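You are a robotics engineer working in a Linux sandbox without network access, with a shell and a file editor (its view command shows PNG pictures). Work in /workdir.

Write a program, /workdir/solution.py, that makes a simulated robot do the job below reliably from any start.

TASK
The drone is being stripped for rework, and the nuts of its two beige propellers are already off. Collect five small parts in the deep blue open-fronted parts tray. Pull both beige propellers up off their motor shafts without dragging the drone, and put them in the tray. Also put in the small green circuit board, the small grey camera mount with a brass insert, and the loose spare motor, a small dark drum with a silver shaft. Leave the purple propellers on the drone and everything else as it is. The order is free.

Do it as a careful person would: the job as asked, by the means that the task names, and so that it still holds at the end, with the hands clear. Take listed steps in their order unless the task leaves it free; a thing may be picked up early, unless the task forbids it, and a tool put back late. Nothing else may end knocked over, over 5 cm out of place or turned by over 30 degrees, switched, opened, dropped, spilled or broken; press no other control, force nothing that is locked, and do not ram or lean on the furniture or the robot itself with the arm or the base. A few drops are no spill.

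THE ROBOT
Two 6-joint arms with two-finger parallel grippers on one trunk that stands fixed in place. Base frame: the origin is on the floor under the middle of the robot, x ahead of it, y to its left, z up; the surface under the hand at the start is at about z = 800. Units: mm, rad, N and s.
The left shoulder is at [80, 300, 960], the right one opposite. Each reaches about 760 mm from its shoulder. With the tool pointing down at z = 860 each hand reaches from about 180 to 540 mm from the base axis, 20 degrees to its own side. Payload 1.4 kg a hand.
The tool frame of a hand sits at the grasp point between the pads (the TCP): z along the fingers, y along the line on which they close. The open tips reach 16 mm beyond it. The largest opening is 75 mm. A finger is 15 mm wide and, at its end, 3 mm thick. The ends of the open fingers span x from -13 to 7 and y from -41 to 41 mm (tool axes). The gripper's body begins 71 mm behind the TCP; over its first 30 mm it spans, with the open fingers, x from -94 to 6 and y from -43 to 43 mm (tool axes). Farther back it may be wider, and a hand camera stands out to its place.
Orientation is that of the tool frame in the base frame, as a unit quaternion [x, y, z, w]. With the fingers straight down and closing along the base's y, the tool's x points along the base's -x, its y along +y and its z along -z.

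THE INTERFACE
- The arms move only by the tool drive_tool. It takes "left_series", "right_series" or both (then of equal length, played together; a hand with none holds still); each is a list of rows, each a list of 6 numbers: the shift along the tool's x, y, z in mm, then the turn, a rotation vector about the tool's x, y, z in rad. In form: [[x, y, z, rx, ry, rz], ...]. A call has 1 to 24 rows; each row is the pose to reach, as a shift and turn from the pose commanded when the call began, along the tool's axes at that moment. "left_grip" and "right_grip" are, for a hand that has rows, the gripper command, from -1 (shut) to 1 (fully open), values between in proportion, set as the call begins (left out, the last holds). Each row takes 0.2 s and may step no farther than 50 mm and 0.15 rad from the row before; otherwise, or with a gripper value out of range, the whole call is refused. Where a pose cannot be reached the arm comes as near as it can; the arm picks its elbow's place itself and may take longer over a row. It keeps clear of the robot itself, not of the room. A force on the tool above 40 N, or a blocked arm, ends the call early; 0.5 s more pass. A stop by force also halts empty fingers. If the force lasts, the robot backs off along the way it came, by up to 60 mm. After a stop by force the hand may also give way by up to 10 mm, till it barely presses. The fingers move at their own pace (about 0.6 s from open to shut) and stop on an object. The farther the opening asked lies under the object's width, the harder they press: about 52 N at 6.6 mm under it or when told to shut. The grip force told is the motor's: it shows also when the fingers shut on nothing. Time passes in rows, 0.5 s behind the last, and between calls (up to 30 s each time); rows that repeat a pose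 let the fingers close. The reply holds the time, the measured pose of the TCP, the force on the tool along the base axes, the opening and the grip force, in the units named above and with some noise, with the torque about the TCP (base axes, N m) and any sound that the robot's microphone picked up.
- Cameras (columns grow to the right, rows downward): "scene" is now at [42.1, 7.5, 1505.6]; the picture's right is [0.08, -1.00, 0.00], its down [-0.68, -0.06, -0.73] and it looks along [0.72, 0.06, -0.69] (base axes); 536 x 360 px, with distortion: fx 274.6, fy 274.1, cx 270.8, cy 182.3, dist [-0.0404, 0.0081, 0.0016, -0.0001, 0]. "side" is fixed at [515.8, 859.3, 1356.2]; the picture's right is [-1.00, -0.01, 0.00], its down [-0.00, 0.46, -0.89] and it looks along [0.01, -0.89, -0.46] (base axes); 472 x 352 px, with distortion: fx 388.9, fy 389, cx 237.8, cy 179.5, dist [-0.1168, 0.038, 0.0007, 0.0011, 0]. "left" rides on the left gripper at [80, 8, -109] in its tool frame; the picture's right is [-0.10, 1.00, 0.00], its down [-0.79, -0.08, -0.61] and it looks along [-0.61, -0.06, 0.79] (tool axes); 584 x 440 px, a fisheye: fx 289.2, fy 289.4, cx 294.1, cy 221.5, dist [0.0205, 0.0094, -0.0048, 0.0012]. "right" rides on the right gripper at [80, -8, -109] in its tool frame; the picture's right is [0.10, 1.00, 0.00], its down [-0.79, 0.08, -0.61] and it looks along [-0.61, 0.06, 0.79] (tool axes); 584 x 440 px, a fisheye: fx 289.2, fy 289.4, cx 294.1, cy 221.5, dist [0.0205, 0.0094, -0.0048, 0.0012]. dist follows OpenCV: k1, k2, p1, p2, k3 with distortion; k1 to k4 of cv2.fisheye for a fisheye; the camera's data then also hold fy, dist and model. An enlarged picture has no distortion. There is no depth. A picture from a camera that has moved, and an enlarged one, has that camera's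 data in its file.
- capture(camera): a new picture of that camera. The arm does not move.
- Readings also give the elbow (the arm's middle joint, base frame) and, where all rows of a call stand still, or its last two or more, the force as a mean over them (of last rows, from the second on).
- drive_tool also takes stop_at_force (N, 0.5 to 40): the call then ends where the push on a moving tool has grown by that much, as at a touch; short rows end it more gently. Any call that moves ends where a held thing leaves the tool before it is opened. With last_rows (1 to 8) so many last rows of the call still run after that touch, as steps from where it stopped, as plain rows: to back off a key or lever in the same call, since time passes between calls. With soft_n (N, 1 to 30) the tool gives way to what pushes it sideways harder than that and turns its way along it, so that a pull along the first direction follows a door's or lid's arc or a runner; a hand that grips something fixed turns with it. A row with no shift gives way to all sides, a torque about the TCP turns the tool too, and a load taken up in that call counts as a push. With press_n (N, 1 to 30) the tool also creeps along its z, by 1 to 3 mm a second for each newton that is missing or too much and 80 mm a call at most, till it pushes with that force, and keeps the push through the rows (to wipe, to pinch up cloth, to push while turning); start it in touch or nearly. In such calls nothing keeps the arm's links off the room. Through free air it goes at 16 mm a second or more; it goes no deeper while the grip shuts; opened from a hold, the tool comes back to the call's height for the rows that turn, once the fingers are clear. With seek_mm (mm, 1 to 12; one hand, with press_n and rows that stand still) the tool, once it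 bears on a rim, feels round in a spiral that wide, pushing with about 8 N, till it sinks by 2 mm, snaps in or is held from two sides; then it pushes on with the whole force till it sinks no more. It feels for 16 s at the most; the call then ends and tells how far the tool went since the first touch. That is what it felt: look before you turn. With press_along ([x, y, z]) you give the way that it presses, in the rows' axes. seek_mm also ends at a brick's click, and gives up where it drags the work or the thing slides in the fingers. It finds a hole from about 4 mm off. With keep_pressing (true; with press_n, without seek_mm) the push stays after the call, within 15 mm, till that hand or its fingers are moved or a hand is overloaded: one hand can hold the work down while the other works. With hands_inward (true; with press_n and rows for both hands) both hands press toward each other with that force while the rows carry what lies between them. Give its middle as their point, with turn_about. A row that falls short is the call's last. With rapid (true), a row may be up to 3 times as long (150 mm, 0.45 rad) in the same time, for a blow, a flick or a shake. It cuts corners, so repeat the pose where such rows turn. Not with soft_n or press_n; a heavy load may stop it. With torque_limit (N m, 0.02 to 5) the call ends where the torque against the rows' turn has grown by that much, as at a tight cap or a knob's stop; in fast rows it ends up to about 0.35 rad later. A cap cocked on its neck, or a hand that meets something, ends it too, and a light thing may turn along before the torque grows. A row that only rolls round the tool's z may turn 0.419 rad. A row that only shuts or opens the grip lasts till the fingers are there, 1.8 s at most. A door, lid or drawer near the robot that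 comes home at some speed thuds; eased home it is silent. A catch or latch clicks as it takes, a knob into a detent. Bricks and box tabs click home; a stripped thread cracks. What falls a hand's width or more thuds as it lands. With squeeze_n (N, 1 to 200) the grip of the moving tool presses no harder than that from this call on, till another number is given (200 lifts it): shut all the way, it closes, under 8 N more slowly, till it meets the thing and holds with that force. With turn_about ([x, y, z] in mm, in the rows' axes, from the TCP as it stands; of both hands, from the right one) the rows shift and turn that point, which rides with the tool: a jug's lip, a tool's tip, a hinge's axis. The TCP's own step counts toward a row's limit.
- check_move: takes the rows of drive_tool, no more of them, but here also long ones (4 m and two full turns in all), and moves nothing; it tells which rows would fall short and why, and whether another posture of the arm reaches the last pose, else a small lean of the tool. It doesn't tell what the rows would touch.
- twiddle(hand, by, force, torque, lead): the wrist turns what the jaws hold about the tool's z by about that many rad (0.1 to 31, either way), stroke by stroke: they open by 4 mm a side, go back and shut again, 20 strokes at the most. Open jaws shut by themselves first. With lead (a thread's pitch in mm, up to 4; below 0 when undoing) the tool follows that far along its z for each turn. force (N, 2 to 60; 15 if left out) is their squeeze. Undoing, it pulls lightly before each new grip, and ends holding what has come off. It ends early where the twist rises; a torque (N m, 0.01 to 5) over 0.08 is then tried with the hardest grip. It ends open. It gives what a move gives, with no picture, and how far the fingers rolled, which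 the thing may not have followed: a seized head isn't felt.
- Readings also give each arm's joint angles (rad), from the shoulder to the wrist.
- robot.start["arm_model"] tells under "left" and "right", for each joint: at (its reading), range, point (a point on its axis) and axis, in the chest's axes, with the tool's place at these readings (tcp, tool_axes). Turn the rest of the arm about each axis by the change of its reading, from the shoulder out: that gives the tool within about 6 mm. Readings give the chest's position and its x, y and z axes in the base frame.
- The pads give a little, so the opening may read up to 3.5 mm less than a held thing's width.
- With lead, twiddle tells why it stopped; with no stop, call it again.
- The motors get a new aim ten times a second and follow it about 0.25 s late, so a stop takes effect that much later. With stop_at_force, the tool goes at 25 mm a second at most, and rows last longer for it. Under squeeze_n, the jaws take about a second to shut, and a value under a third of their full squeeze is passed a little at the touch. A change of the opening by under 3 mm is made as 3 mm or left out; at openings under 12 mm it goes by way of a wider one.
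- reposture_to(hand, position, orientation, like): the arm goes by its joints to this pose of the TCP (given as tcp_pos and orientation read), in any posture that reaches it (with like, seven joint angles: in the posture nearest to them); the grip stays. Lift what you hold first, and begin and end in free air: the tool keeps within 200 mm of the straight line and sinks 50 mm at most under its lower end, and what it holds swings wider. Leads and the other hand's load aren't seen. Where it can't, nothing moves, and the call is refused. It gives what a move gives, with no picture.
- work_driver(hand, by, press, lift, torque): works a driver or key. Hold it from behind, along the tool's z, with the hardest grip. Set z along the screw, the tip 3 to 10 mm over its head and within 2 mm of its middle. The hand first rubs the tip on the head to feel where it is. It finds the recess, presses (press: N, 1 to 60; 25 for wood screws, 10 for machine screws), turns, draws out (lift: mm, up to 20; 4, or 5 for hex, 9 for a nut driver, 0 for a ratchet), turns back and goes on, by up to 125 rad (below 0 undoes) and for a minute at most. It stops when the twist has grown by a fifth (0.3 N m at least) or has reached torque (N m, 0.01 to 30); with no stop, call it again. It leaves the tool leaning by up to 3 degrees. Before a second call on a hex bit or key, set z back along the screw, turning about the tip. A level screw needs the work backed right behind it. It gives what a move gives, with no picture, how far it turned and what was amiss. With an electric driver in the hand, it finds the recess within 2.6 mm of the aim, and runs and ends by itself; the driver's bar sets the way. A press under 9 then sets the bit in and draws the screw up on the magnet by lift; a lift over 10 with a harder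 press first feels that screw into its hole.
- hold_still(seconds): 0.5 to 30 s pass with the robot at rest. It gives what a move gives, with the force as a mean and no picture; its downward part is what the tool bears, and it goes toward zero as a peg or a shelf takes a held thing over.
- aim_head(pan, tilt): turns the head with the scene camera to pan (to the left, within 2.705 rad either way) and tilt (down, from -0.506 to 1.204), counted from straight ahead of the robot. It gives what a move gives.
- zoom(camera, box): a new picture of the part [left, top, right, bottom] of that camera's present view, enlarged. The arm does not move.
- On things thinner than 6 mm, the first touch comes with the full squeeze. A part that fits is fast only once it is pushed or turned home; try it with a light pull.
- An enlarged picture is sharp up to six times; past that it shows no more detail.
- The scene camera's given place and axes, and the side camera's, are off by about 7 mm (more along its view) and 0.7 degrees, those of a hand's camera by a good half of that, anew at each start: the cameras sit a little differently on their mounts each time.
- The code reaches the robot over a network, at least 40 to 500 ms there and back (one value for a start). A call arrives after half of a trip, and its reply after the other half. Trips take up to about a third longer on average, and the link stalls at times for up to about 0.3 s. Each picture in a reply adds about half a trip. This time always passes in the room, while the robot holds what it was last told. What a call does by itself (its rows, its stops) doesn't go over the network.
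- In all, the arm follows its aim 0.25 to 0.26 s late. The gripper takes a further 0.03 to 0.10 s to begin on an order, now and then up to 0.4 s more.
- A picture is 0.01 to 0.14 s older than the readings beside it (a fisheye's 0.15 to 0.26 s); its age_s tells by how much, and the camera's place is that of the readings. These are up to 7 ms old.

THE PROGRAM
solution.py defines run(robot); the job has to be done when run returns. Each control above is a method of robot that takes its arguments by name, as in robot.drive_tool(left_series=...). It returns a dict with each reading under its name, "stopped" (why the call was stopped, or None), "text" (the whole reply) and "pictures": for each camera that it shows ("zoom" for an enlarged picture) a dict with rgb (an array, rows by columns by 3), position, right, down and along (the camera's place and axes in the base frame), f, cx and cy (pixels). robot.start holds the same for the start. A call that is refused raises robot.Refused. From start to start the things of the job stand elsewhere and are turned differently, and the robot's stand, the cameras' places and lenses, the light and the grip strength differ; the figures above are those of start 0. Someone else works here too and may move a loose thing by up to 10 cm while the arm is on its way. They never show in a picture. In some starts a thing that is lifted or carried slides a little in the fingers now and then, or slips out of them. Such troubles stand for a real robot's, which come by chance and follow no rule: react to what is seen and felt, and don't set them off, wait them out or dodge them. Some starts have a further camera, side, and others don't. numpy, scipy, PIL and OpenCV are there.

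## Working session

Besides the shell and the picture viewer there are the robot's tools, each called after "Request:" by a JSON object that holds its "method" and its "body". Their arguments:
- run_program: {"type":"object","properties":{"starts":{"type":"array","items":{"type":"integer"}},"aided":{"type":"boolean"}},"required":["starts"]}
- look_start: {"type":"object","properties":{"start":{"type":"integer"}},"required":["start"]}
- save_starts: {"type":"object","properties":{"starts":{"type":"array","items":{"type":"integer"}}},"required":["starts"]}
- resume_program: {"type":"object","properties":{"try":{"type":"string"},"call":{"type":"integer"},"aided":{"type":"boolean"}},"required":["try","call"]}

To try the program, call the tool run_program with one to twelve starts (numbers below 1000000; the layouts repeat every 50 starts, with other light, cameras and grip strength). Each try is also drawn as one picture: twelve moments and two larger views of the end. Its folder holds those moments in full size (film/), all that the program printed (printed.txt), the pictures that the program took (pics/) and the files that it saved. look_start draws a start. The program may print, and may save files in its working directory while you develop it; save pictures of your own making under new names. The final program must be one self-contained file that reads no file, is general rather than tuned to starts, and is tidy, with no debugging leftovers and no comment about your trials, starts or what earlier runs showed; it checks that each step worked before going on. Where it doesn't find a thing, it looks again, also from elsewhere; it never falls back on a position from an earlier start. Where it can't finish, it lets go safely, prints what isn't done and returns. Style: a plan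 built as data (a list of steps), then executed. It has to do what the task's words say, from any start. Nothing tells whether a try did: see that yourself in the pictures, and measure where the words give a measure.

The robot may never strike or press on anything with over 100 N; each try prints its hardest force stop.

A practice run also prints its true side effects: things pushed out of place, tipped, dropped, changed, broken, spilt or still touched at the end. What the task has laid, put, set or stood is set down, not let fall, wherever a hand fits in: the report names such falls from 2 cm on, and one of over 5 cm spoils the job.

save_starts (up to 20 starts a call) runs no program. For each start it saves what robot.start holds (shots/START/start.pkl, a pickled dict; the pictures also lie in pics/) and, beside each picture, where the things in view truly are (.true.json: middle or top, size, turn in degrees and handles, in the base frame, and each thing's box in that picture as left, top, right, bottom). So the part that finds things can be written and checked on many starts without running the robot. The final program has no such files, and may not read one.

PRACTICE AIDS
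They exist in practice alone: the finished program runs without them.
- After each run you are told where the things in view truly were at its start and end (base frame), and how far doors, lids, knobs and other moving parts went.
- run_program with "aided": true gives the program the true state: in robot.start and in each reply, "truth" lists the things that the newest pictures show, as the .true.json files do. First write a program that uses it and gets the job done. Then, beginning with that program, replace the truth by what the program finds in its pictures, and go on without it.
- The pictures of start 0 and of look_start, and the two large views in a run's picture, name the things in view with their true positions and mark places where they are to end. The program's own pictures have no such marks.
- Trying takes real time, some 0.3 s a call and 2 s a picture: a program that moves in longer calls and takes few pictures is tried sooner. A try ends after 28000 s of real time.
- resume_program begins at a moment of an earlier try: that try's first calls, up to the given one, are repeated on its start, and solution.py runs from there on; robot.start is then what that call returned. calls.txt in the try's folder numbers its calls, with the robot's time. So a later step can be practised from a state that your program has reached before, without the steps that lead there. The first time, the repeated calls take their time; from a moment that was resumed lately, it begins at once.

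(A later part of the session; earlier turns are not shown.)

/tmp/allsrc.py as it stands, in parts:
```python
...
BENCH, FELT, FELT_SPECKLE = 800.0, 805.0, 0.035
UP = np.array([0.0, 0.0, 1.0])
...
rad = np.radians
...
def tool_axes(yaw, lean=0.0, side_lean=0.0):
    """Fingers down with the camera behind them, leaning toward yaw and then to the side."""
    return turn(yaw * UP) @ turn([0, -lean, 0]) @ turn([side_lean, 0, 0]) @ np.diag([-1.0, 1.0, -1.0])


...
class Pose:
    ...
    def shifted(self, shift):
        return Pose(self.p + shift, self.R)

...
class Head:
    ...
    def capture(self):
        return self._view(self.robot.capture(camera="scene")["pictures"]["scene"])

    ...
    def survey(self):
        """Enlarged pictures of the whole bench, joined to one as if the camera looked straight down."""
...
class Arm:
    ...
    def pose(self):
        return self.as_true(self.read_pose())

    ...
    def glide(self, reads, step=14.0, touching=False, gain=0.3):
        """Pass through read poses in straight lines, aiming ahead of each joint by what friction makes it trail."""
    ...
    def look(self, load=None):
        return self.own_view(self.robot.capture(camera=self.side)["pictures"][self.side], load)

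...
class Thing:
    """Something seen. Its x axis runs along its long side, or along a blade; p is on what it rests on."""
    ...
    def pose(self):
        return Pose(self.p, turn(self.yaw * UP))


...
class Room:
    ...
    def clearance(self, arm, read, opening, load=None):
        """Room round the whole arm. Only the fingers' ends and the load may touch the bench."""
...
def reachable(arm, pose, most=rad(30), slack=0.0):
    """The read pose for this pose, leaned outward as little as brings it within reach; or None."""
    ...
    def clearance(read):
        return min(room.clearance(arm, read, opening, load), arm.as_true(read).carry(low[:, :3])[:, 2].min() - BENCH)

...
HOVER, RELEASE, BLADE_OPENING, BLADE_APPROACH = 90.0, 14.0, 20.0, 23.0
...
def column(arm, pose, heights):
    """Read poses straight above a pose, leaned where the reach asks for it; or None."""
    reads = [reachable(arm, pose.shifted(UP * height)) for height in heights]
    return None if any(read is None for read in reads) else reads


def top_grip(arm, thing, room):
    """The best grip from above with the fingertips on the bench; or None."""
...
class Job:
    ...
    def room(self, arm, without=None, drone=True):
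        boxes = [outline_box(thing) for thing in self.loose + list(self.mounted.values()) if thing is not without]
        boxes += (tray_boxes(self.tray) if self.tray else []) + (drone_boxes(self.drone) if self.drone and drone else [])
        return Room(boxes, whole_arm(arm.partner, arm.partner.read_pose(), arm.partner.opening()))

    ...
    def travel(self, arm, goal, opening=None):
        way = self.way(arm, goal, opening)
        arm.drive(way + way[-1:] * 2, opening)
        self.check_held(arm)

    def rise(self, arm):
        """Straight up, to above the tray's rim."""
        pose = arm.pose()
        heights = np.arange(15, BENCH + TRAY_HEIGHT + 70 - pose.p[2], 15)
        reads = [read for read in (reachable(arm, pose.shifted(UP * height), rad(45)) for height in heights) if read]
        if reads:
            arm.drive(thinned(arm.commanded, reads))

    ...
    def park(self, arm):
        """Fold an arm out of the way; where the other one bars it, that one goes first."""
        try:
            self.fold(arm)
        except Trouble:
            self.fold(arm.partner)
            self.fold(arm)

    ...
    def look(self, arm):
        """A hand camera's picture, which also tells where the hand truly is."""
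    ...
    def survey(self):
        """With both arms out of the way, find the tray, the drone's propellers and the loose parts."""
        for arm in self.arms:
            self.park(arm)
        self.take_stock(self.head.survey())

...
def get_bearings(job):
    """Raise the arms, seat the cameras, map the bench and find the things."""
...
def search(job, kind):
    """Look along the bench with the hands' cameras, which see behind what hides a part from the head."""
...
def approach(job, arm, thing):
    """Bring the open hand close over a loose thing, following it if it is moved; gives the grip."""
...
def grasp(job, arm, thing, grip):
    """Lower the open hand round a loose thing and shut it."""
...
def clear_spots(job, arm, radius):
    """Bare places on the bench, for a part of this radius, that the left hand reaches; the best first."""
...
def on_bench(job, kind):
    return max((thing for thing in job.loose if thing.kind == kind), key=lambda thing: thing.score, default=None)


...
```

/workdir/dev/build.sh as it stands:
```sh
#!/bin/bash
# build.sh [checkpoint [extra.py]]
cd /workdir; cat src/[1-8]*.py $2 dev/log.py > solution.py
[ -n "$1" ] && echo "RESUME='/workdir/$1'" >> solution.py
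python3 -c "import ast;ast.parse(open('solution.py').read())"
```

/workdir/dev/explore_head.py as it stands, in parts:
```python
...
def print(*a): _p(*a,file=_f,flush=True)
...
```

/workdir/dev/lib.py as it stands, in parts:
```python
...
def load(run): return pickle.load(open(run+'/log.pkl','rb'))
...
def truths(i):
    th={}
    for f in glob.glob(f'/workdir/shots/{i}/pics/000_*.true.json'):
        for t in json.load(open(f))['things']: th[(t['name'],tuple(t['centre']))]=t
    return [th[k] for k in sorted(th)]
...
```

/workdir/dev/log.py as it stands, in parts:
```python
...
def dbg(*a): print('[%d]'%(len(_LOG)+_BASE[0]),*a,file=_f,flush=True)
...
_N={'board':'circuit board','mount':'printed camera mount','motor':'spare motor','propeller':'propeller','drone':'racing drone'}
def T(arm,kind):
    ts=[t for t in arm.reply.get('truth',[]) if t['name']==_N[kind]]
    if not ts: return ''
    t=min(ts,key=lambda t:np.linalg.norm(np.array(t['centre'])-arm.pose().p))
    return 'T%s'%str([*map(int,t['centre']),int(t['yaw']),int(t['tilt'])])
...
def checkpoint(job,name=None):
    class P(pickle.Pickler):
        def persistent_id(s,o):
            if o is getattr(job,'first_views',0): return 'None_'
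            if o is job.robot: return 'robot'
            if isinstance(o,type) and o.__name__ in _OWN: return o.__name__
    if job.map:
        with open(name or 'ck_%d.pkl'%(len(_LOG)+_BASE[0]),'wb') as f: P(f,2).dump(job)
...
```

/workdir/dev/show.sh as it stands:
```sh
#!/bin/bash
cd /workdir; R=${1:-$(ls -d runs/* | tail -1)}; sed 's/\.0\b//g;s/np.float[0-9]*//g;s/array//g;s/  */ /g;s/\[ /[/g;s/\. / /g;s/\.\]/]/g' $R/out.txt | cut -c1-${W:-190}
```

```bash
cd /workdir && cat dev/t39.py; python3 dev/t39.py 'runs/03[01]*' | tail -70; cat dev/log.py
```

```text
exec(open('/workdir/dev/lib.py').read())
import re
N={'circuit board':'board','printed camera mount':'mount','spare motor':'motor','propeller':'prop'}
for run in sorted(glob.glob(sys.argv[1])):
    st,log=load(run);print('==',run)
    for side in('left','right'):
        cur=None
        for n,(nm,kw,o) in enumerate(log):
            if side+'_tcp_pos' not in o: continue
            P=Pose(np.array(o[side+'_tcp_pos']),Rotation.from_quat(o[side+'_orientation']).as_matrix())
            w=o[side+'_gripper_width'];f=o[side+'_grasp_force']
            ts=[t for t in o.get('truth',[]) if t['name'] in N and np.linalg.norm(np.array(t['centre'])-P.p)<65]
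            hold=f>5 and w>.2 and ts
            if hold:
                t=min(ts,key=lambda t:np.linalg.norm(np.array(t['centre'])-P.p))
                if cur is None: cur=dict(k=N[t['name']],n=n+1,t=o['clock'],w=[],tilt=[],f=f,z=[])
                cur['w'].append(w);cur['tilt'].append(int(t['tilt']));cur['z'].append(int(t['centre'][2]-P.p[2]))
            elif cur and (ts or f<5 or w<=.2):
                drop='left the tool' in str(o.get('stopped'))
                if cur['k']!='prop' or cur['w'][0]>5 or drop: print(f" {side[0]} {cur['k']:5s} [{cur['n']}] {o['clock']-cur['t']:4.0f}s f{cur['f']:.0f} w {cur['w'][0]}..{cur['w'][-1]} dz",cur['z'],'tilt',cur['tilt'][:4],'DROP' if drop else '')
                cur=None
 l prop  [141]   10s f24 w 10.9..10.9 dz [-17, -16, -16, -15, -15] tilt [0, 9, 11, 11] 
 l prop  [215]   10s f17 w 12.9..12.9 dz [-19, -20, -19, -19, -18] tilt [0, 5, 1, 1] 
== runs/031_start61
 l motor [26]   29s f43 w 26.4..26.4 dz [-14, -13, 2, -3, -12, -12, -12] tilt [0, 8, 57, 41] 
 l mount [54]   11s f27 w 31.2..31.2 dz [-10, -8, -9, -9, -10] tilt [0, 4, 14, 14] 
 l board [70]   10s f26 w 35.2..35.2 dz [-16, -13, -14, -14, -14] tilt [0, 7, 0, 0] 
 l prop  [152]   10s f17 w 11.2..11.2 dz [-12, -9, -14, -15, -15] tilt [0, 10, 9, 9] 
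 l prop  [227]   10s f19 w 12.4..12.0 dz [-10, -11, -13, -13, -13] tilt [1, 2, 11, 11] 
== runs/031_start63
 l motor [27]   11s f41 w 26.4..26.4 dz [-14, -13, -13, -13, -12] tilt [0, 5, 7, 5] 
 l mount [43]   13s f28 w 31.0..31.0 dz [-11, -9, -10, -9, -9] tilt [0, 2, 9, 9] 
 l board [60]   14s f27 w 35.0..35.0 dz [-15, -13, -13, -13, -12] tilt [0, 11, 12, 12] 
 l prop  [142]   11s f18 w 11.3..11.3 dz [-14, -11, -9, -9, -9] tilt [1, 9, 11, 11] 
 l prop  [218]   11s f17 w 12.7..11.0 dz [-11, -10, -10, -11, -10] tilt [0, 6, 1, 1] 
== runs/031_start67
 l motor [27]   15s f41 w 26.5..26.5 dz [-18, -16, -17, -15, -16, -15] tilt [0, 6, 11, 11] 
 l mount [45]   13s f29 w 30.9..30.9 dz [-18, -12, -11, -11, -10] tilt [0, 19, 21, 21] 
 l board [61]    2s f27 w 11.1..11.1 dz [-17] tilt [0] 
 l board [82]   10s f29 w 34.9..34.9 dz [-19, -20, -18, -18, -17] tilt [0, 11, 14, 14] 
 l prop  [160]   10s f19 w 11.2..11.2 dz [-22, -22, -16, -17, -16] tilt [0, 9, 11, 11] 
 l prop  [235]   10s f18 w 11.3..11.3 dz [-18, -20, -16, -15, -16] tilt [0, 8, 11, 11] 
== runs/031_start68
 l motor [27]   11s f43 w 26.9..26.6 dz [-13, -12, -11, -11, -12] tilt [0, 3, 4, 4] 
 l mount [72]   12s f26 w 43.1..43.4 dz [-9, -8, -9, -9, -7] tilt [0, 5, 0, 1] 
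 l board [88]   11s f27 w 35.0..35.0 dz [-16, -10, -9, -8, -8] tilt [0, 19, 23, 23] 
 l prop  [169]   11s f18 w 11.2..11.2 dz [-9, -5, -7, -6, -8] tilt [0, 6, 1, 1] 
 l prop  [245]   12s f17 w 12.6..12.6 dz [-10, -10, -12, -12, -12] tilt [0, 6, 11, 12] 
 r mount [44]   15s f32 w 31.1..31.1 dz [-9, -10, -12, -12, -12, -11] tilt [0, 1, 1, 1] 
== runs/031_start69
 l motor [52]   12s f41 w 26.9..26.9 dz [-17, -17, -16, -15, -16] tilt [0, 7, 13, 13] 
 l mount [96]   12s f29 w 42.8..42.8 dz [-12, -11, -10, -10, -10] tilt [0, 5, 1, 1] 
 l board [112]   13s f29 w 35.0..35.0 dz [-16, -15, -13, -13, -13] tilt [0, 11, 11, 12] 
 l prop  [191]   14s f18 w 11.2..11.2 dz [-18, -20, -18, -18, -15] tilt [1, 18, 10, 10] 
 l prop  [265]   14s f19 w 12.9..12.9 dz [-18, -17, -16, -16, -15] tilt [0, 17, 12, 12] 
 r motor [26]   11s f42 w 26.9..26.9 dz [-17, -19, -19, -18, -18] tilt [1, 1, 1, 1] 
 r mount [70]   12s f29 w 30.9..30.9 dz [-9, -11, -11, -11, -11] tilt [0, 1, 0, 0] 
== runs/031_start70
 l motor [26]   11s f44 w 26.4..26.4 dz [-19, -19, -17, -16, -17] tilt [0, 5, 8, 8] 
 l mount [42]   11s f27 w 43.0..43.0 dz [-10, -11, -9, -10, -9] tilt [0, 5, 6, 6] 
 l board [58]   12s f27 w 35.0..35.0 dz [-16, -16, -15, -15, -15] tilt [0, 10, 0, 0] 
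 l prop  [137]   11s f17 w 11.5..11.5 dz [-16, -17, -18, -18, -18] tilt [0, 6, 23, 23] 
 l prop  [210]   10s f18 w 12.5..12.5 dz [-16, -17, -19, -19, -19] tilt [0, 7, 23, 23] 
== runs/031_start71
 l motor [26]    6s f40 w 26.7..26.7 dz [-14, -15] tilt [0, 13] DROP
 l mount [60]   12s f29 w 30.9..30.9 dz [-15, -16, -15, -14, -15] tilt [0, 6, 3, 2] 
 l board [76]   11s f28 w 34.8..34.8 dz [-14, -15, -13, -12, -12] tilt [0, 5, 12, 12] 
 l prop  [157]   12s f16 w 11.3..11.3 dz [-19, -20, -20, -20, -21] tilt [0, 8, 23, 23] 
 l prop  [230]   12s f18 w 12.7..12.7 dz [-20, -20, -20, -20, -20] tilt [0, 8, 23, 23] 
== runs/031_start72
 l motor [26]   13s f41 w 26.8..26.8 dz [-17, -17, -13, -13, -13] tilt [0, 7, 22, 22] 
 l mount [42]   12s f30 w 31.0..31.0 dz [-15, -13, -11, -10, -10] tilt [0, 19, 28, 28] 
 l board [58]   14s f30 w 35.0..35.0 dz [-16, -14, -12, -12, -12] tilt [0, 8, 12, 12] 
 l prop  [141]   14s f22 w 11.2..11.0 dz [-16, -13, -11, -12, -11] tilt [2, 20, 1, 0] 
 l prop  [216]   13s f17 w 12.5..12.2 dz [-16, -17, -12, -12, -11] tilt [0, 10, 2, 1] 
== runs/031_start73
 l motor [29]    7s f41 w 25.3..25.3 dz [-17, -7] tilt [0, 16] DROP
 l mount [87]   11s f28 w 31.0..30.9 dz [-10, -4, -8, -9, -8] tilt [0, 14, 4, 2] 
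 l board [103]   11s f28 w 34.8..34.8 dz [-9, -8, -14, -14, -14] tilt [0, 11, 16, 15] 
 l prop  [186]   13s f19 w 11.2..11.2 dz [-4, -5, -16, -16, -17] tilt [0, 23, 23, 23] 
 l prop  [264]    2s f19 w 5.7..5.7 dz [-3] tilt [14] 
 l prop  [284]   12s f24 w 11.2..11.2 dz [-1, -4, -15, -14, -15] tilt [0, 15, 23, 24] 
 r mount [61]   11s f29 w 31.0..31.0 dz [-13, -15, -15, -14, -15] tilt [0, 2, 1, 1] 
== runs/031_start74
 l motor [26]    7s f43 w 26.7..26.7 dz [-15, -15] tilt [0, 8] DROP
 l mount [85]   11s f30 w 31.0..31.0 dz [-10, -10, -8, -8, -7] tilt [1, 6, 5, 5] 
 l board [101]    2s f30 w 34.7..34.7 dz [-18] tilt [0] DROP
 l board [123]   12s f30 w 34.7..34.7 dz [-17, -16, -15, -16, -14] tilt [0, 5, 1, 1] 
 l prop  [205]   12s f21 w 11.2..11.2 dz [-12, -17, -17, -16, -16] tilt [1, 4, 3, 3] 
 l prop  [279]   11s f17 w 11.5..11.5 dz [-13, -13, -13, -13, -12] tilt [0, 4, 1, 1] 
 r mount [59]   10s f30 w 31.0..31.0 dz [-9, -10, -10, -9, -10] tilt [0, 1, 1, 0] 


# ---- development only
import pickle,time,traceback
np.set_printoptions(precision=1,suppress=True,linewidth=190)
_f=open("out.txt","w")
def dbg(*a): print('[%d]'%(len(_LOG)+_BASE[0]),*a,file=_f,flush=True)
_LOG=[];LIMIT=[900,45];_T0=time.time()
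class Logged:
    def __init__(s,r): s._r=r;s.start=r.start;s.Refused=r.Refused
    def __getattr__(s,name):
        def f(**kw):
            if len(_LOG)>LIMIT[0] or time.time()-_T0>LIMIT[1]*60: raise SystemExit('dev limit')
            o=getattr(s._r,name)(**kw);_LOG.append((name,kw,o))
            if o.get('stopped'): dbg('STOPPED',o['stopped'])
            for l in o.get('text','').split('\n'):
                if not any(l.startswith(x) for x in('clock','left_','right_','chest','head pan','taken','left joints allow','right joints allow')) and 'times; it has' not in l: dbg('TEXT',l)
            return o
        return f
_run=run
def run(robot):
    try: _run(Logged(robot))
    except SystemExit: dbg('DEV LIMIT')
    except Exception: dbg(traceback.format_exc());raise
    finally: pickle.dump((robot.start,_LOG),open('log.pkl','wb'))
_N={'board':'circuit board','mount':'printed camera mount','motor':'spare motor','propeller':'propeller','drone':'racing drone'}
def T(arm,kind):
    ts=[t for t in arm.reply.get('truth',[]) if t['name']==_N[kind]]
    if not ts: return ''
    t=min(ts,key=lambda t:np.linalg.norm(np.array(t['centre'])-arm.pose().p))
    return 'T%s'%str([*map(int,t['centre']),int(t['yaw']),int(t['tilt'])])
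_OWN={'Job','Arm','Head','BenchMap','View','Pose','Thing','Held','Heap','Grip'}
def checkpoint(job,name=None):
    class P(pickle.Pickler):
        def persistent_id(s,o):
            if o is getattr(job,'first_views',0): return 'None_'
            if o is job.robot: return 'robot'
            if isinstance(o,type) and o.__name__ in _OWN: return o.__name__
    if job.map:
        with open(name or 'ck_%d.pkl'%(len(_LOG)+_BASE[0]),'wb') as f: P(f,2).dump(job)
_BASE=[0]
RESUME=None
def resumed(job): return restore(job.robot,RESUME) if RESUME else job
def restore(robot,path):
    class U(pickle.Unpickler):
        def persistent_load(s,n): return robot if n=='robot' else None if n=='None_' else globals()[n]
    _BASE[0]=int(path[:-4].split('_')[-1])
    return U(open(path,'rb')).load()
```

```bash
cd /workdir && cat > dev/t60.py <<'E'
exec(open('/workdir/dev/lib.py').read())
for run,lo,hi in [(a.split(':')[0],int(a.split(':')[1]),int(a.split(':')[2])) for a in sys.argv[1:]]:
    st,log=load('runs/'+run);print('==',run)
    for n in range(lo,hi+1):
        nm,kw,o=log[n-1]
        rows=len(kw.get('left_series',[]))
        ts={t['name']:(np.round(t['centre']).astype(int).tolist(),int(t['tilt'])) for t in o.get('truth',[]) if t['name'] in('spare motor',)}
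        print(n,nm,rows,o.get('clock'),np.round(o.get('left_tcp_pos',[0])),o.get('left_gripper_width'),o.get('left_grasp_force'),np.round(o.get('left_force',[0])),ts,str(o.get('stopped'))[:30],o.get('heard'))
E
python3 dev/t60.py 031_start71:26:31 031_start73:29:34 031_start74:26:31 031_start61:26:50; cat runs/031_start71/printed.txt; cat runs/031_start73/printed.txt
```

```text
== 031_start71
26 drive_tool 8 55.5 [418. 140. 816.] 26.7 39.9 [ 0. -1.  1.] {'spare motor': ([424, 143, 802], 0)} None None
27 drive_tool 9 58.2 [495. 256. 986.] 26.7 40.5 [-13.   0.  -6.] {'spare motor': ([502, 255, 970], 13)} None None
28 capture 0 None [0] None None [0] {'spare motor': ([502, 255, 970], 13)} None None
29 drive_tool 10 61.4 [528. 387. 982.] 0.0 12.6 [0. 0. 1.] {'spare motor': ([499, 342, 818], 90)} stopped in row 6 (left hand):  thud
30 drive_tool 1 62.4 [527. 388. 988.] 0.0 12.1 [-2.  1. -2.] {'spare motor': ([499, 342, 818], 90)} None None
31 drive_tool 14 66.2 [ 366.  453. 1295.] 0.0 12.4 [1. 1. 3.] {'spare motor': ([499, 342, 818], 90)} None None
== 031_start73
29 drive_tool 8 56.4 [487.  78. 820.] 25.3 40.7 [ 5. -3.  1.] {'spare motor': ([493, 69, 802], 0)} None None
30 drive_tool 12 59.7 [501. 116. 979.] 25.3 40.7 [ 9. -3.  2.] {'spare motor': ([514, 117, 971], 16)} None None
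31 capture 0 None [0] None None [0] {'spare motor': ([514, 117, 971], 16)} None None
32 drive_tool 16 63.2 [518. 168. 993.] 0.0 32.0 [-0.  0. -0.] {'spare motor': ([550, 182, 806], 0)} stopped in row 9 (left hand):  thud
33 drive_tool 21 68.2 [ 366.  453. 1294.] 0.0 31.7 [-0. -1.  0.] {'spare motor': ([550, 182, 806], 0)} None None
34 capture 0 None [0] None None [0] {'spare motor': ([550, 182, 806], 0)} None None
== 031_start74
26 drive_tool 8 48.6 [589.  16. 818.] 26.7 43.2 [-1.  0. -0.] {'spare motor': ([598, 17, 802], 0)} None None
27 drive_tool 10 51.5 [550. 164. 987.] 26.7 43.2 [10. -4.  3.] {'spare motor': ([556, 166, 971], 8)} None None
28 capture 0 None [0] None None [0] {'spare motor': ([556, 166, 971], 8)} None None
29 drive_tool 11 55.7 [476. 286. 857.] 0.0 38.8 [ 0. -1.  1.] {'spare motor': ([454, 278, 806], 0)} stopped in row 11 (left hand): None
30 drive_tool 4 57.3 [476. 285. 982.] 0.0 39.4 [-4.  2. -3.] {'spare motor': ([454, 278, 806], 0)} None None
31 drive_tool 17 61.4 [ 367.  453. 1295.] 0.0 39.6 [2. 0. 4.] {'spare motor': ([454, 278, 806], 0)} None None
== 031_start61
26 drive_tool 8 47.0 [587. 108. 816.] 26.4 43.3 [-4.  2. -1.] {'spare motor': ([594, 106, 802], 0)} None None
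27 drive_tool 8 49.5 [584. 198. 989.] 26.4 44.2 [12. -3.  3.] {'spare motor': ([592, 197, 976], 8)} None None
28 capture 0 None [0] None None [0] {'spare motor': ([591, 197, 976], 8)} None None
29 drive_tool 17 53.8 [ 364.  452. 1292.] 26.4 43.3 [ 1. -1.  1.] {'spare motor': ([373, 459, 1294], 57)} None None
30 capture 0 None [0] None None [0] {'spare motor': ([373, 459, 1294], 57)} None None
31 zoom 0 None [0] None None [0] {'spare motor': ([373, 459, 1294], 57)} None None
32 zoom 0 None [0] None None [0] {'spare motor': ([373, 459, 1294], 57)} None None
33 zoom 0 None [0] None None [0] {'spare motor': ([373, 459, 1294], 57)} None None
34 zoom 0 None [0] None None [0] {'spare motor': ([373, 459, 1294], 57)} None None
35 zoom 0 None [0] None None [0] {'spare motor': ([373, 459, 1294], 57)} None None
36 zoom 0 None [0] None None [0] {'spare motor': ([373, 459, 1294], 57)} None None
37 zoom 0 None [0] None None [0] {'spare motor': ([373, 459, 1294], 57)} None None
38 zoom 0 None [0] None None [0] {'spare motor': ([373, 459, 1294], 57)} None None
39 drive_tool 4 68.2 [ 459.  461. 1203.] 26.4 43.4 [-5. -4. -8.] {'spare motor': ([468, 468, 1200], 41)} None None
40 capture 0 None [0] None None [0] {'spare motor': ([469, 468, 1200], 41)} None None
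41 drive_tool 14 71.8 [573. 380. 855.] 26.4 43.8 [2. 0. 2.] {'spare motor': ([580, 382, 843], 7)} None None
42 drive_tool 3 73.1 [572. 379. 829.] 26.4 43.4 [-4. -0.  1.] {'spare motor': ([579, 382, 817], 6)} None None
43 drive_tool 3 74.3 [572. 379. 819.] 26.4 42.9 [1. 1. 2.] {'spare motor': ([579, 383, 807], 7)} None None
44 drive_tool 5 76.0 [573. 379. 819.] 40.4 0.0 [ 1. -1.  1.] {'spare motor': ([578, 382, 806], 0)} None None
45 drive_tool 13 79.3 [573. 379. 974.] 40.4 0.0 [-6. -0. -2.] {'spare motor': ([578, 382, 806], 0)} None None
46 capture 0 None [0] None None [0] {'spare motor': ([578, 382, 806], 0)} None None
47 drive_tool 16 84.4 [521. 121. 912.] 62.4 0.2 [ 0. -1.  1.] {'spare motor': ([578, 382, 806], 0)} None None
48 capture 0 None [0] None None [0] {} None None
49 drive_tool 5 87.1 [514. 119. 855.] 62.4 0.2 [-9.  4. -1.] {} None None
50 capture 0 None [0] None None [0] {} None None
put the spare motor in the tray: stopped in row 6 (left hand): the held thing left the tool; the commanded pose is now the measured one
All five parts are in the tray.
put the spare motor in the tray: stopped in row 9 (left hand): the held thing left the tool; the commanded pose is now the measured one
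put the second propeller in the tray: the fingers missed the propeller
All five parts are in the tray.
```

```bash
cd /workdir && W=330 dev/show.sh runs/031_start61 | grep "survey\|TROUBLE\|STEP\|blue" | head -40; cat dev/lib.py; cat dev/t44.py
```

```text
[0] STEP find the tray and the drone 0
[18] survey [485.2 273.1 800 ] 18 0.96 ('mount', ([521.7, 114.8, 800 ]), 114, 1.86) ('motor', ([591.5, 107 , 800 ]), 0, 1.69) ('board', ([404.5, 21.3, 800 ]), 16, 0.56) ('propeller', ([753.7, 21.6, 838.5]), 4, 0.68) ('propeller', ([749.5, -159.5, 838.5]), 33, 0.8)
[18] STEP put the spare motor in the tray 10.8
[28] blue beside 1129
[28] TROUBLE the tray does not seem to be where it was
[38] survey [503.1 358.7 800 ] 17 0.97 ('mount', ([521.6, 115 , 800 ]), 115, 1.88) ('board', ([404.6, 21.2, 800 ]), 15, 0.56) ('propeller', ([753.6, 21.7, 838.5]), 4, 0.68) ('propeller', ([749.5, -159.4, 838.5]), 33, 0.8)
[38] STEP put the spare motor in the tray 53.8
[40] blue beside 0
[46] STEP put the camera mount in the tray 79.3
[56] blue beside 0
[62] STEP put the circuit board in the tray 110.9
[72] blue beside 0
[78] STEP pull the right beige propeller off 141.1
[88] survey [503.2 359.1 800 ] 17 0.98 ('propeller', ([753.6, 21.7, 838.5]), 4, 0.68) ('propeller', ([749.5, -159.4, 838.5]), 33, 0.81)
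[125] STEP put the first propeller in the tray 212.7
[144] survey [503.3 359.1 800 ] 17 0.97 ('propeller', ([517.7, 128.8, 800 ]), 66, 0.84) ('propeller', ([754.9, 20.3, 838.5]), 1, 0.66)
[154] blue beside 0
[160] STEP pull the left beige propeller off 280.6
[170] survey [503.4 359.1 800 ] 17 0.97 ('propeller', ([754.9, 20.3, 838.5]), 1, 0.66)
[200] STEP put the second propeller in the tray 342.4
[219] survey [503.2 359.2 800 ] 17 0.98 ('propeller', ([510.1, 134.9, 800 ]), 0, 0.93)
[229] blue beside 0
[245] survey [503.2 359.1 800 ] 17 0.98 ('propeller', ([665.7, 585.5, 800 ]), 86, 0.15)
[245] STEP put the second propeller in the tray 415.2
[245] TROUBLE the right hand has no way to the propeller
[254] survey [503.2 359.2 800 ] 17 0.98 ('propeller', ([666 , 585.3, 800 ]), 86, 0.15)
[254] STEP put the second propeller in the tray 415.2
[254] TROUBLE the right hand has no way to the propeller
[263] survey [502.7 359 800 ] 17 0.97 ('propeller', ([665.9, 584.9, 800 ]), 86, 0.15)
[263] STEP put the second propeller in the tray 415.2
[263] TROUBLE the right hand has no way to the propeller
[272] survey [503.4 359.2 800 ] 17 0.98
[281] survey [503.1 359.1 800 ] 17 0.98 ('propeller', ([665.6, 585.2, 800 ]), 86, 0.15)
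[281] STEP put the second propeller in the tray 415.2
[281] TROUBLE the right hand has no way to the propeller
[290] survey [503.2 359.3 800 ] 17 0.98 ('propeller', ([665.9, 584.9, 800 ]), 86, 0.15)
[290] STEP put the second propeller in the tray 415.2
[290] TROUBLE the right hand has no way to the propeller
[299] survey [503.1 359 800 ] 17 0.98
[308] survey [503.1 359 800 ] 17 0.98 ('propeller', ([665.7, 585.3, 800 ]), 86, 0.15)
import glob,pickle,sys,json,time
_src=''.join(open(f).read() for f in sorted(glob.glob('/workdir/src/[1-8]*.py')))
exec(compile(_src,'allsrc','exec'))
open('/tmp/allsrc.py','w').write(_src)
np.set_printoptions(precision=1,suppress=True,linewidth=190)
def load(run): return pickle.load(open(run+'/log.pkl','rb'))
def save(name,rgb): cv2.imwrite('/workdir/view/'+name,np.clip(rgb,0,255).astype(np.uint8)[...,::-1])
def truths(i):
    th={}
    for f in glob.glob(f'/workdir/shots/{i}/pics/000_*.true.json'):
        for t in json.load(open(f))['things']: th[(t['name'],tuple(t['centre']))]=t
    return [th[k] for k in sorted(th)]
class FakeRobot:
    def __init__(s,i): s.start=pickle.load(open(f'/workdir/shots/{i}/start.pkl','rb'))
def survey_of(run):
    d=pickle.load(open(run+'/survey.pkl','rb'));v=View.__new__(View);v.__dict__=d;v.pose=Pose(*d['pose']);return v
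def montage(ims,cols,name='g.png',scale=1):
    H=max(i.shape[0] for i in ims);W=max(i.shape[1] for i in ims);t=[]
    for i in ims:
        c=np.zeros((H,W,3),np.uint8);c[:i.shape[0],:i.shape[1]]=np.clip(i,0,255) if i.ndim==3 else np.clip(i,0,255)[...,None];t.append(cv2.resize(c,None,fx=scale,fy=scale,interpolation=cv2.INTER_AREA if scale<1 else cv2.INTER_CUBIC))
    while len(t)%cols:t.append(np.zeros_like(t[0]))
    save(name,np.vstack([np.hstack(t[r:r+cols]) for r in range(0,len(t),cols)]))
def scatter(x,y,title='',c=None,W=330,H=260,yr=None,xr=None):
    im=np.full((H,W,3),255,np.uint8);x=np.asarray(x,float);y=np.asarray(y,float)
    xr=xr or (x.min(),x.max());yr=yr or tuple(np.percentile(y,[.5,99.5]))
    X=lambda v:int(25+(v-xr[0])/(xr[1]-xr[0]+1e-12)*(W-35));Y=lambda v:int(H-15-(v-yr[0])/(yr[1]-yr[0]+1e-12)*(H-40))
    cv2.line(im,(X(0),0),(X(0),H),(200,200,200));cv2.line(im,(0,Y(0)),(W,Y(0)),(200,200,200))
    c=np.zeros(len(x)) if c is None else (np.asarray(c)-np.min(c))/(np.ptp(c)+1e-12)
    for a,b,k in zip(x,y,c): cv2.circle(im,(X(a),Y(b)),2,(int(255*k),0,int(255*(1-k))),-1)
    cv2.putText(im,f'{title} y {yr[0]:.3g}..{yr[1]:.3g} x {xr[0]:.2g}..{xr[1]:.2g}',(2,12),0,.38,(0,0,0));return im
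exec(open('/workdir/dev/lib.py').read())
import os
def surveys(run):
    st,log=load(run)
    for a in range(len(log)-8):
        if log[a][0]=='capture' and all(log[a+k][0]=='zoom' for k in range(1,9)):
            class R:
                def __init__(s,i): s.i=i
                def aim_head(s,**k): pass
                def capture(s,**k): return log[a][2]
                def zoom(s,**k): s.i+=1; return log[s.i][2]
            h=Head(R(a),0,0); yield h,h.survey()
if __name__=='__main__':
  out={}
  for run in sorted(glob.glob('/workdir/runs/02[3-7]*')):
    if not os.path.exists(run+'/log.pkl'): continue
    s=int(run.split('start')[1])
    if s in out: continue
    try: h,v=next(surveys(run))
    except StopIteration: continue
    out[s]=(v.__dict__|{'pose':(v.pose.p,v.pose.R)},h.wide.__dict__|{'pose':(h.wide.pose.p,h.wide.pose.R)})
  pickle.dump(out,open('/workdir/dev/surveys.pkl','wb'));print(sorted(out))
```

```bash
cd /workdir && cat > dev/t61.py <<'E'
import re,glob,numpy as np,collections
S=collections.defaultdict(list)
for f in glob.glob('/workdir/runs/0[23][0-9]_*/out.txt'):
    if int(f.split('/')[-2][:3])<23: continue
    for l in open(f):
        if ' survey ' in l:
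            for k,p,y,s in re.findall(r"\('(\w+)', array\(\[([^\]]*)\]\), (-?\d+), ([\d.-]+)\)",l):
                z=float(p.split(',')[2]); S[k+('M' if z>820 else '')].append((float(s),f.split('/')[-2],p))
        m=re.search(r"seen (\w+) \(array.*, ([\d.-]+)\)$",l)
        if m: S['hand '+m[1]].append((float(m[2]),f.split('/')[-2],''))
for k,v in sorted(S.items()):
    v=sorted(set(v)); print(k,len(v),np.percentile([a[0] for a in v],[5,50]),v[:7])
E
python3 dev/t61.py | cut -c1-520
python3 - <<'E'
exec(open('/workdir/dev/lib.py').read())
out=[]
for i in range(50):
    try: ts=truths(i)
    except Exception: continue
    t=[t for t in ts if 'tray' in t['name'] or 'bin' in t['name']]
    if t: out.append((i,t[0]['name'],np.round(t[0]['centre']).astype(int).tolist()[:2],int(t[0]['yaw'])))
print(out)
E
```

```text
board 178 [0.46  0.535] [(0.43, '025_start3', '407.2, 250.5, 800. '), (0.43, '031_start74', ' 484.5, -124.3,  800. '), (0.44, '025_start3', '407.1, 250.4, 800. '), (0.44, '031_start74', ' 484.5, -124.5,  800. '), (0.45, '024_start4', '484.3,  21.8, 800. '), (0.45, '025_start3', '407.1, 250.3, 800. '), (0.45, '025_start3', '407.1, 250.4, 800. ')]
hand board 92 [0.51 0.61] [(0.32, '028_start58', ''), (0.38, '031_start74', ''), (0.47, '024_start11', ''), (0.51, '024_start3', ''), (0.51, '028_start69', ''), (0.51, '031_start61', ''), (0.52, '024_start16', '')]
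hand motor 93 [1.064 1.62 ] [(1.0, '024_start12', ''), (1.02, '028_start53', ''), (1.04, '028_start53', ''), (1.04, '028_start59', ''), (1.04, '031_start69', ''), (1.08, '024_start12', ''), (1.09, '024_start5', '')]
hand mount 116 [1.4675 1.82  ] [(1.25, '031_start57', ''), (1.3, '027_start76', ''), (1.34, '028_start60', ''), (1.38, '028_start60', ''), (1.39, '028_start65', ''), (1.4, '027_start76', ''), (1.49, '028_start65', '')]
hand propeller 462 [0.78 0.97] [(0.43, '026_start13', ''), (0.49, '026_start13', ''), (0.5, '026_start13', ''), (0.55, '026_start13', ''), (0.56, '026_start13', ''), (0.59, '026_start13', ''), (0.65, '025_start13', '')]
motor 171 [0.98 1.82] [(0.9, '025_start7', ' 617.5, -473. ,  800. '), (0.9, '025_start7', ' 617.5, -473.5,  800. '), (0.91, '025_start21', '200., 583., 800.'), (0.91, '026_start7', ' 618., -473.,  800.'), (0.92, '025_start21', '200., 583., 800.'), (0.93, '024_start5', ' 513.5, -156. ,  800. '), (0.95, '024_start16', ' 459.5, -184. ,  800. ')]
mount 142 [1.84 1.89] [(0.79, '028_start57', '528.9, -72.2, 800. '), (1.79, '027_start57', '528.2, -72.7, 800. '), (1.8, '027_start57', '528.1, -72.6, 800. '), (1.81, '031_start69', '430.4,   0.5, 800. '), (1.81, '031_start70', '508.7, 156. , 800. '), (1.82, '031_start73', ' 522.1, -113.2,  800. '), (1.83, '031_start63', '454.7, -23.2, 800. ')]
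propeller 180 [0.78  0.885] [(0.15, '031_start61', '665.6, 585.2, 800. '), (0.15, '031_start61', '665.7, 585.3, 800. '), (0.15, '031_start61', '665.7, 585.5, 800. '), (0.15, '031_start61', '665.9, 584.9, 800. '), (0.15, '031_start61', '666. , 585.3, 800. '), (0.28, '026_start21', '519.5, 621.9, 800. '), (0.43, '026_start21', '523.9, 626.4, 800. ')]
propellerM 395 [0.61 0.71] [(0.55, '027_start50', '702.4,  70. , 838.5'), (0.55, '027_start50', '702.6,  70. , 838.5'), (0.55, '027_start50', '702.7,  69.9, 838.5'), (0.55, '027_start57', '695.9,  59.9, 838.5'), (0.55, '028_start57', '696.6,  59.4, 838.5'), (0.55, '031_start57', '698. ,  57.7, 838.5'), (0.56, '027_start50', '702.4,  70.1, 838.5')]
[(0, 'parts bin', [478, 302], 167), (1, 'parts bin', [452, 189], 151), (2, 'parts bin', [402, 288], -180), (3, 'parts bin', [490, 420], -7), (4, 'parts bin', [389, 206], 118), (5, 'parts bin', [454, 244], 128), (6, 'parts bin', [436, 207], -107), (7, 'parts bin', [448, 274], -74), (8, 'parts bin', [401, 251], 162), (9, 'parts bin', [398, 241], -86), (10, 'parts bin', [425, 260], 7), (11, 'parts bin', [481, 271], 109), (12, 'parts bin', [368, 205], 3), (13, 'parts bin', [525, 350], -65), (14, 'parts bin', [448, 329], 13), (15, 'parts bin', [464, 424], -162), (16, 'parts bin', [400, 147], -147), (17, 'parts bin', [410, 262], 15), (18, 'parts bin', [388, 263], -107), (19, 'parts bin', [431, 307], 24), (20, 'parts bin', [494, 446], 62), (21, 'parts bin', [475, 402], 74), (22, 'parts bin', [485, 312], 163), (23, 'parts bin', [512, 266], 9), (24, 'parts bin', [494, 335], -23), (25, 'parts bin', [482, 385], -60), (26, 'parts bin', [433, 218], -157), (27, 'parts bin', [425, 260], -57), (28, 'parts bin', [395, 303], -12)]
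```

```bash
cd /workdir && cat > dev/x_drop.py <<'E'


def run(robot):
    job = Job(robot)
    get_bearings(job)
    rng = np.random.default_rng(int(abs(job.tray.p[0] * 100)))
    for kind in ("motor", "mount", "board"):
        try:
            thing = on_bench(job, kind)
            arm = job.left if top_grip(job.left, thing, job.room(job.left, thing)) else job.right
            job.park(arm.partner)
            grasp(job, arm, thing, approach(job, arm, thing))
            spots = clear_spots(job, arm, 45)
            spot = spots[rng.integers(min(6, len(spots)))]
            yaw = np.arctan2(*(spot - arm.root)[1::-1])
            for lean in (75, 65, 55, 45, 30):
                goal = reachable(arm, Pose(spot + 140 * UP, tool_axes(yaw, rad(lean), rad(rng.uniform(-20, 20)))), 0)
                if goal and job.room(arm).clearance(arm, goal, 60, job.held[arm.side].load) > 15:
                    break
            job.travel(arm, goal)
            arm.grip(70)
            del job.held[arm.side]
            job.loose.append(Thing(kind, spot))
            dbg("DROPPED", kind, lean, spot, T(arm, kind))
        except Exception as e:
            dbg("EXC", repr(e))
    for arm in job.arms:
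        job.rise(arm)
    job.survey()
    truth = robot.capture(camera="scene")["truth"]
    for kind in ("motor", "mount", "board"):
        for t in truth:
            if t["name"] == _N[kind]:
                dbg("TRUE", kind, t["centre"], t["yaw"], t["tilt"])
                thing = Thing("motor", np.r_[t["centre"][:2], BENCH])
                job.loose = []
                try:
                    arm = job.left if top_grip(job.left, thing, job.room(job.left, thing)) else job.right
                    grip = top_grip(arm, thing, job.room(arm, thing))
                    job.park(arm.partner)
                    job.travel(arm, reachable(arm, grip.pose.shifted(HOVER * UP)), 75)
                    job.look(arm)
                    checkpoint(job, "look_%d.pkl" % len(_LOG))
                    arm.glide(column(arm, grip.pose, [65, 48]))
                    job.look(arm)
                    checkpoint(job, "look_%d.pkl" % len(_LOG))
                except Exception as e:
                    dbg("EXC", repr(e))
    for arm in job.arms:
        job.rise(arm)
E
dev/build.sh "" dev/x_drop.py
```

```text
(no output)
```

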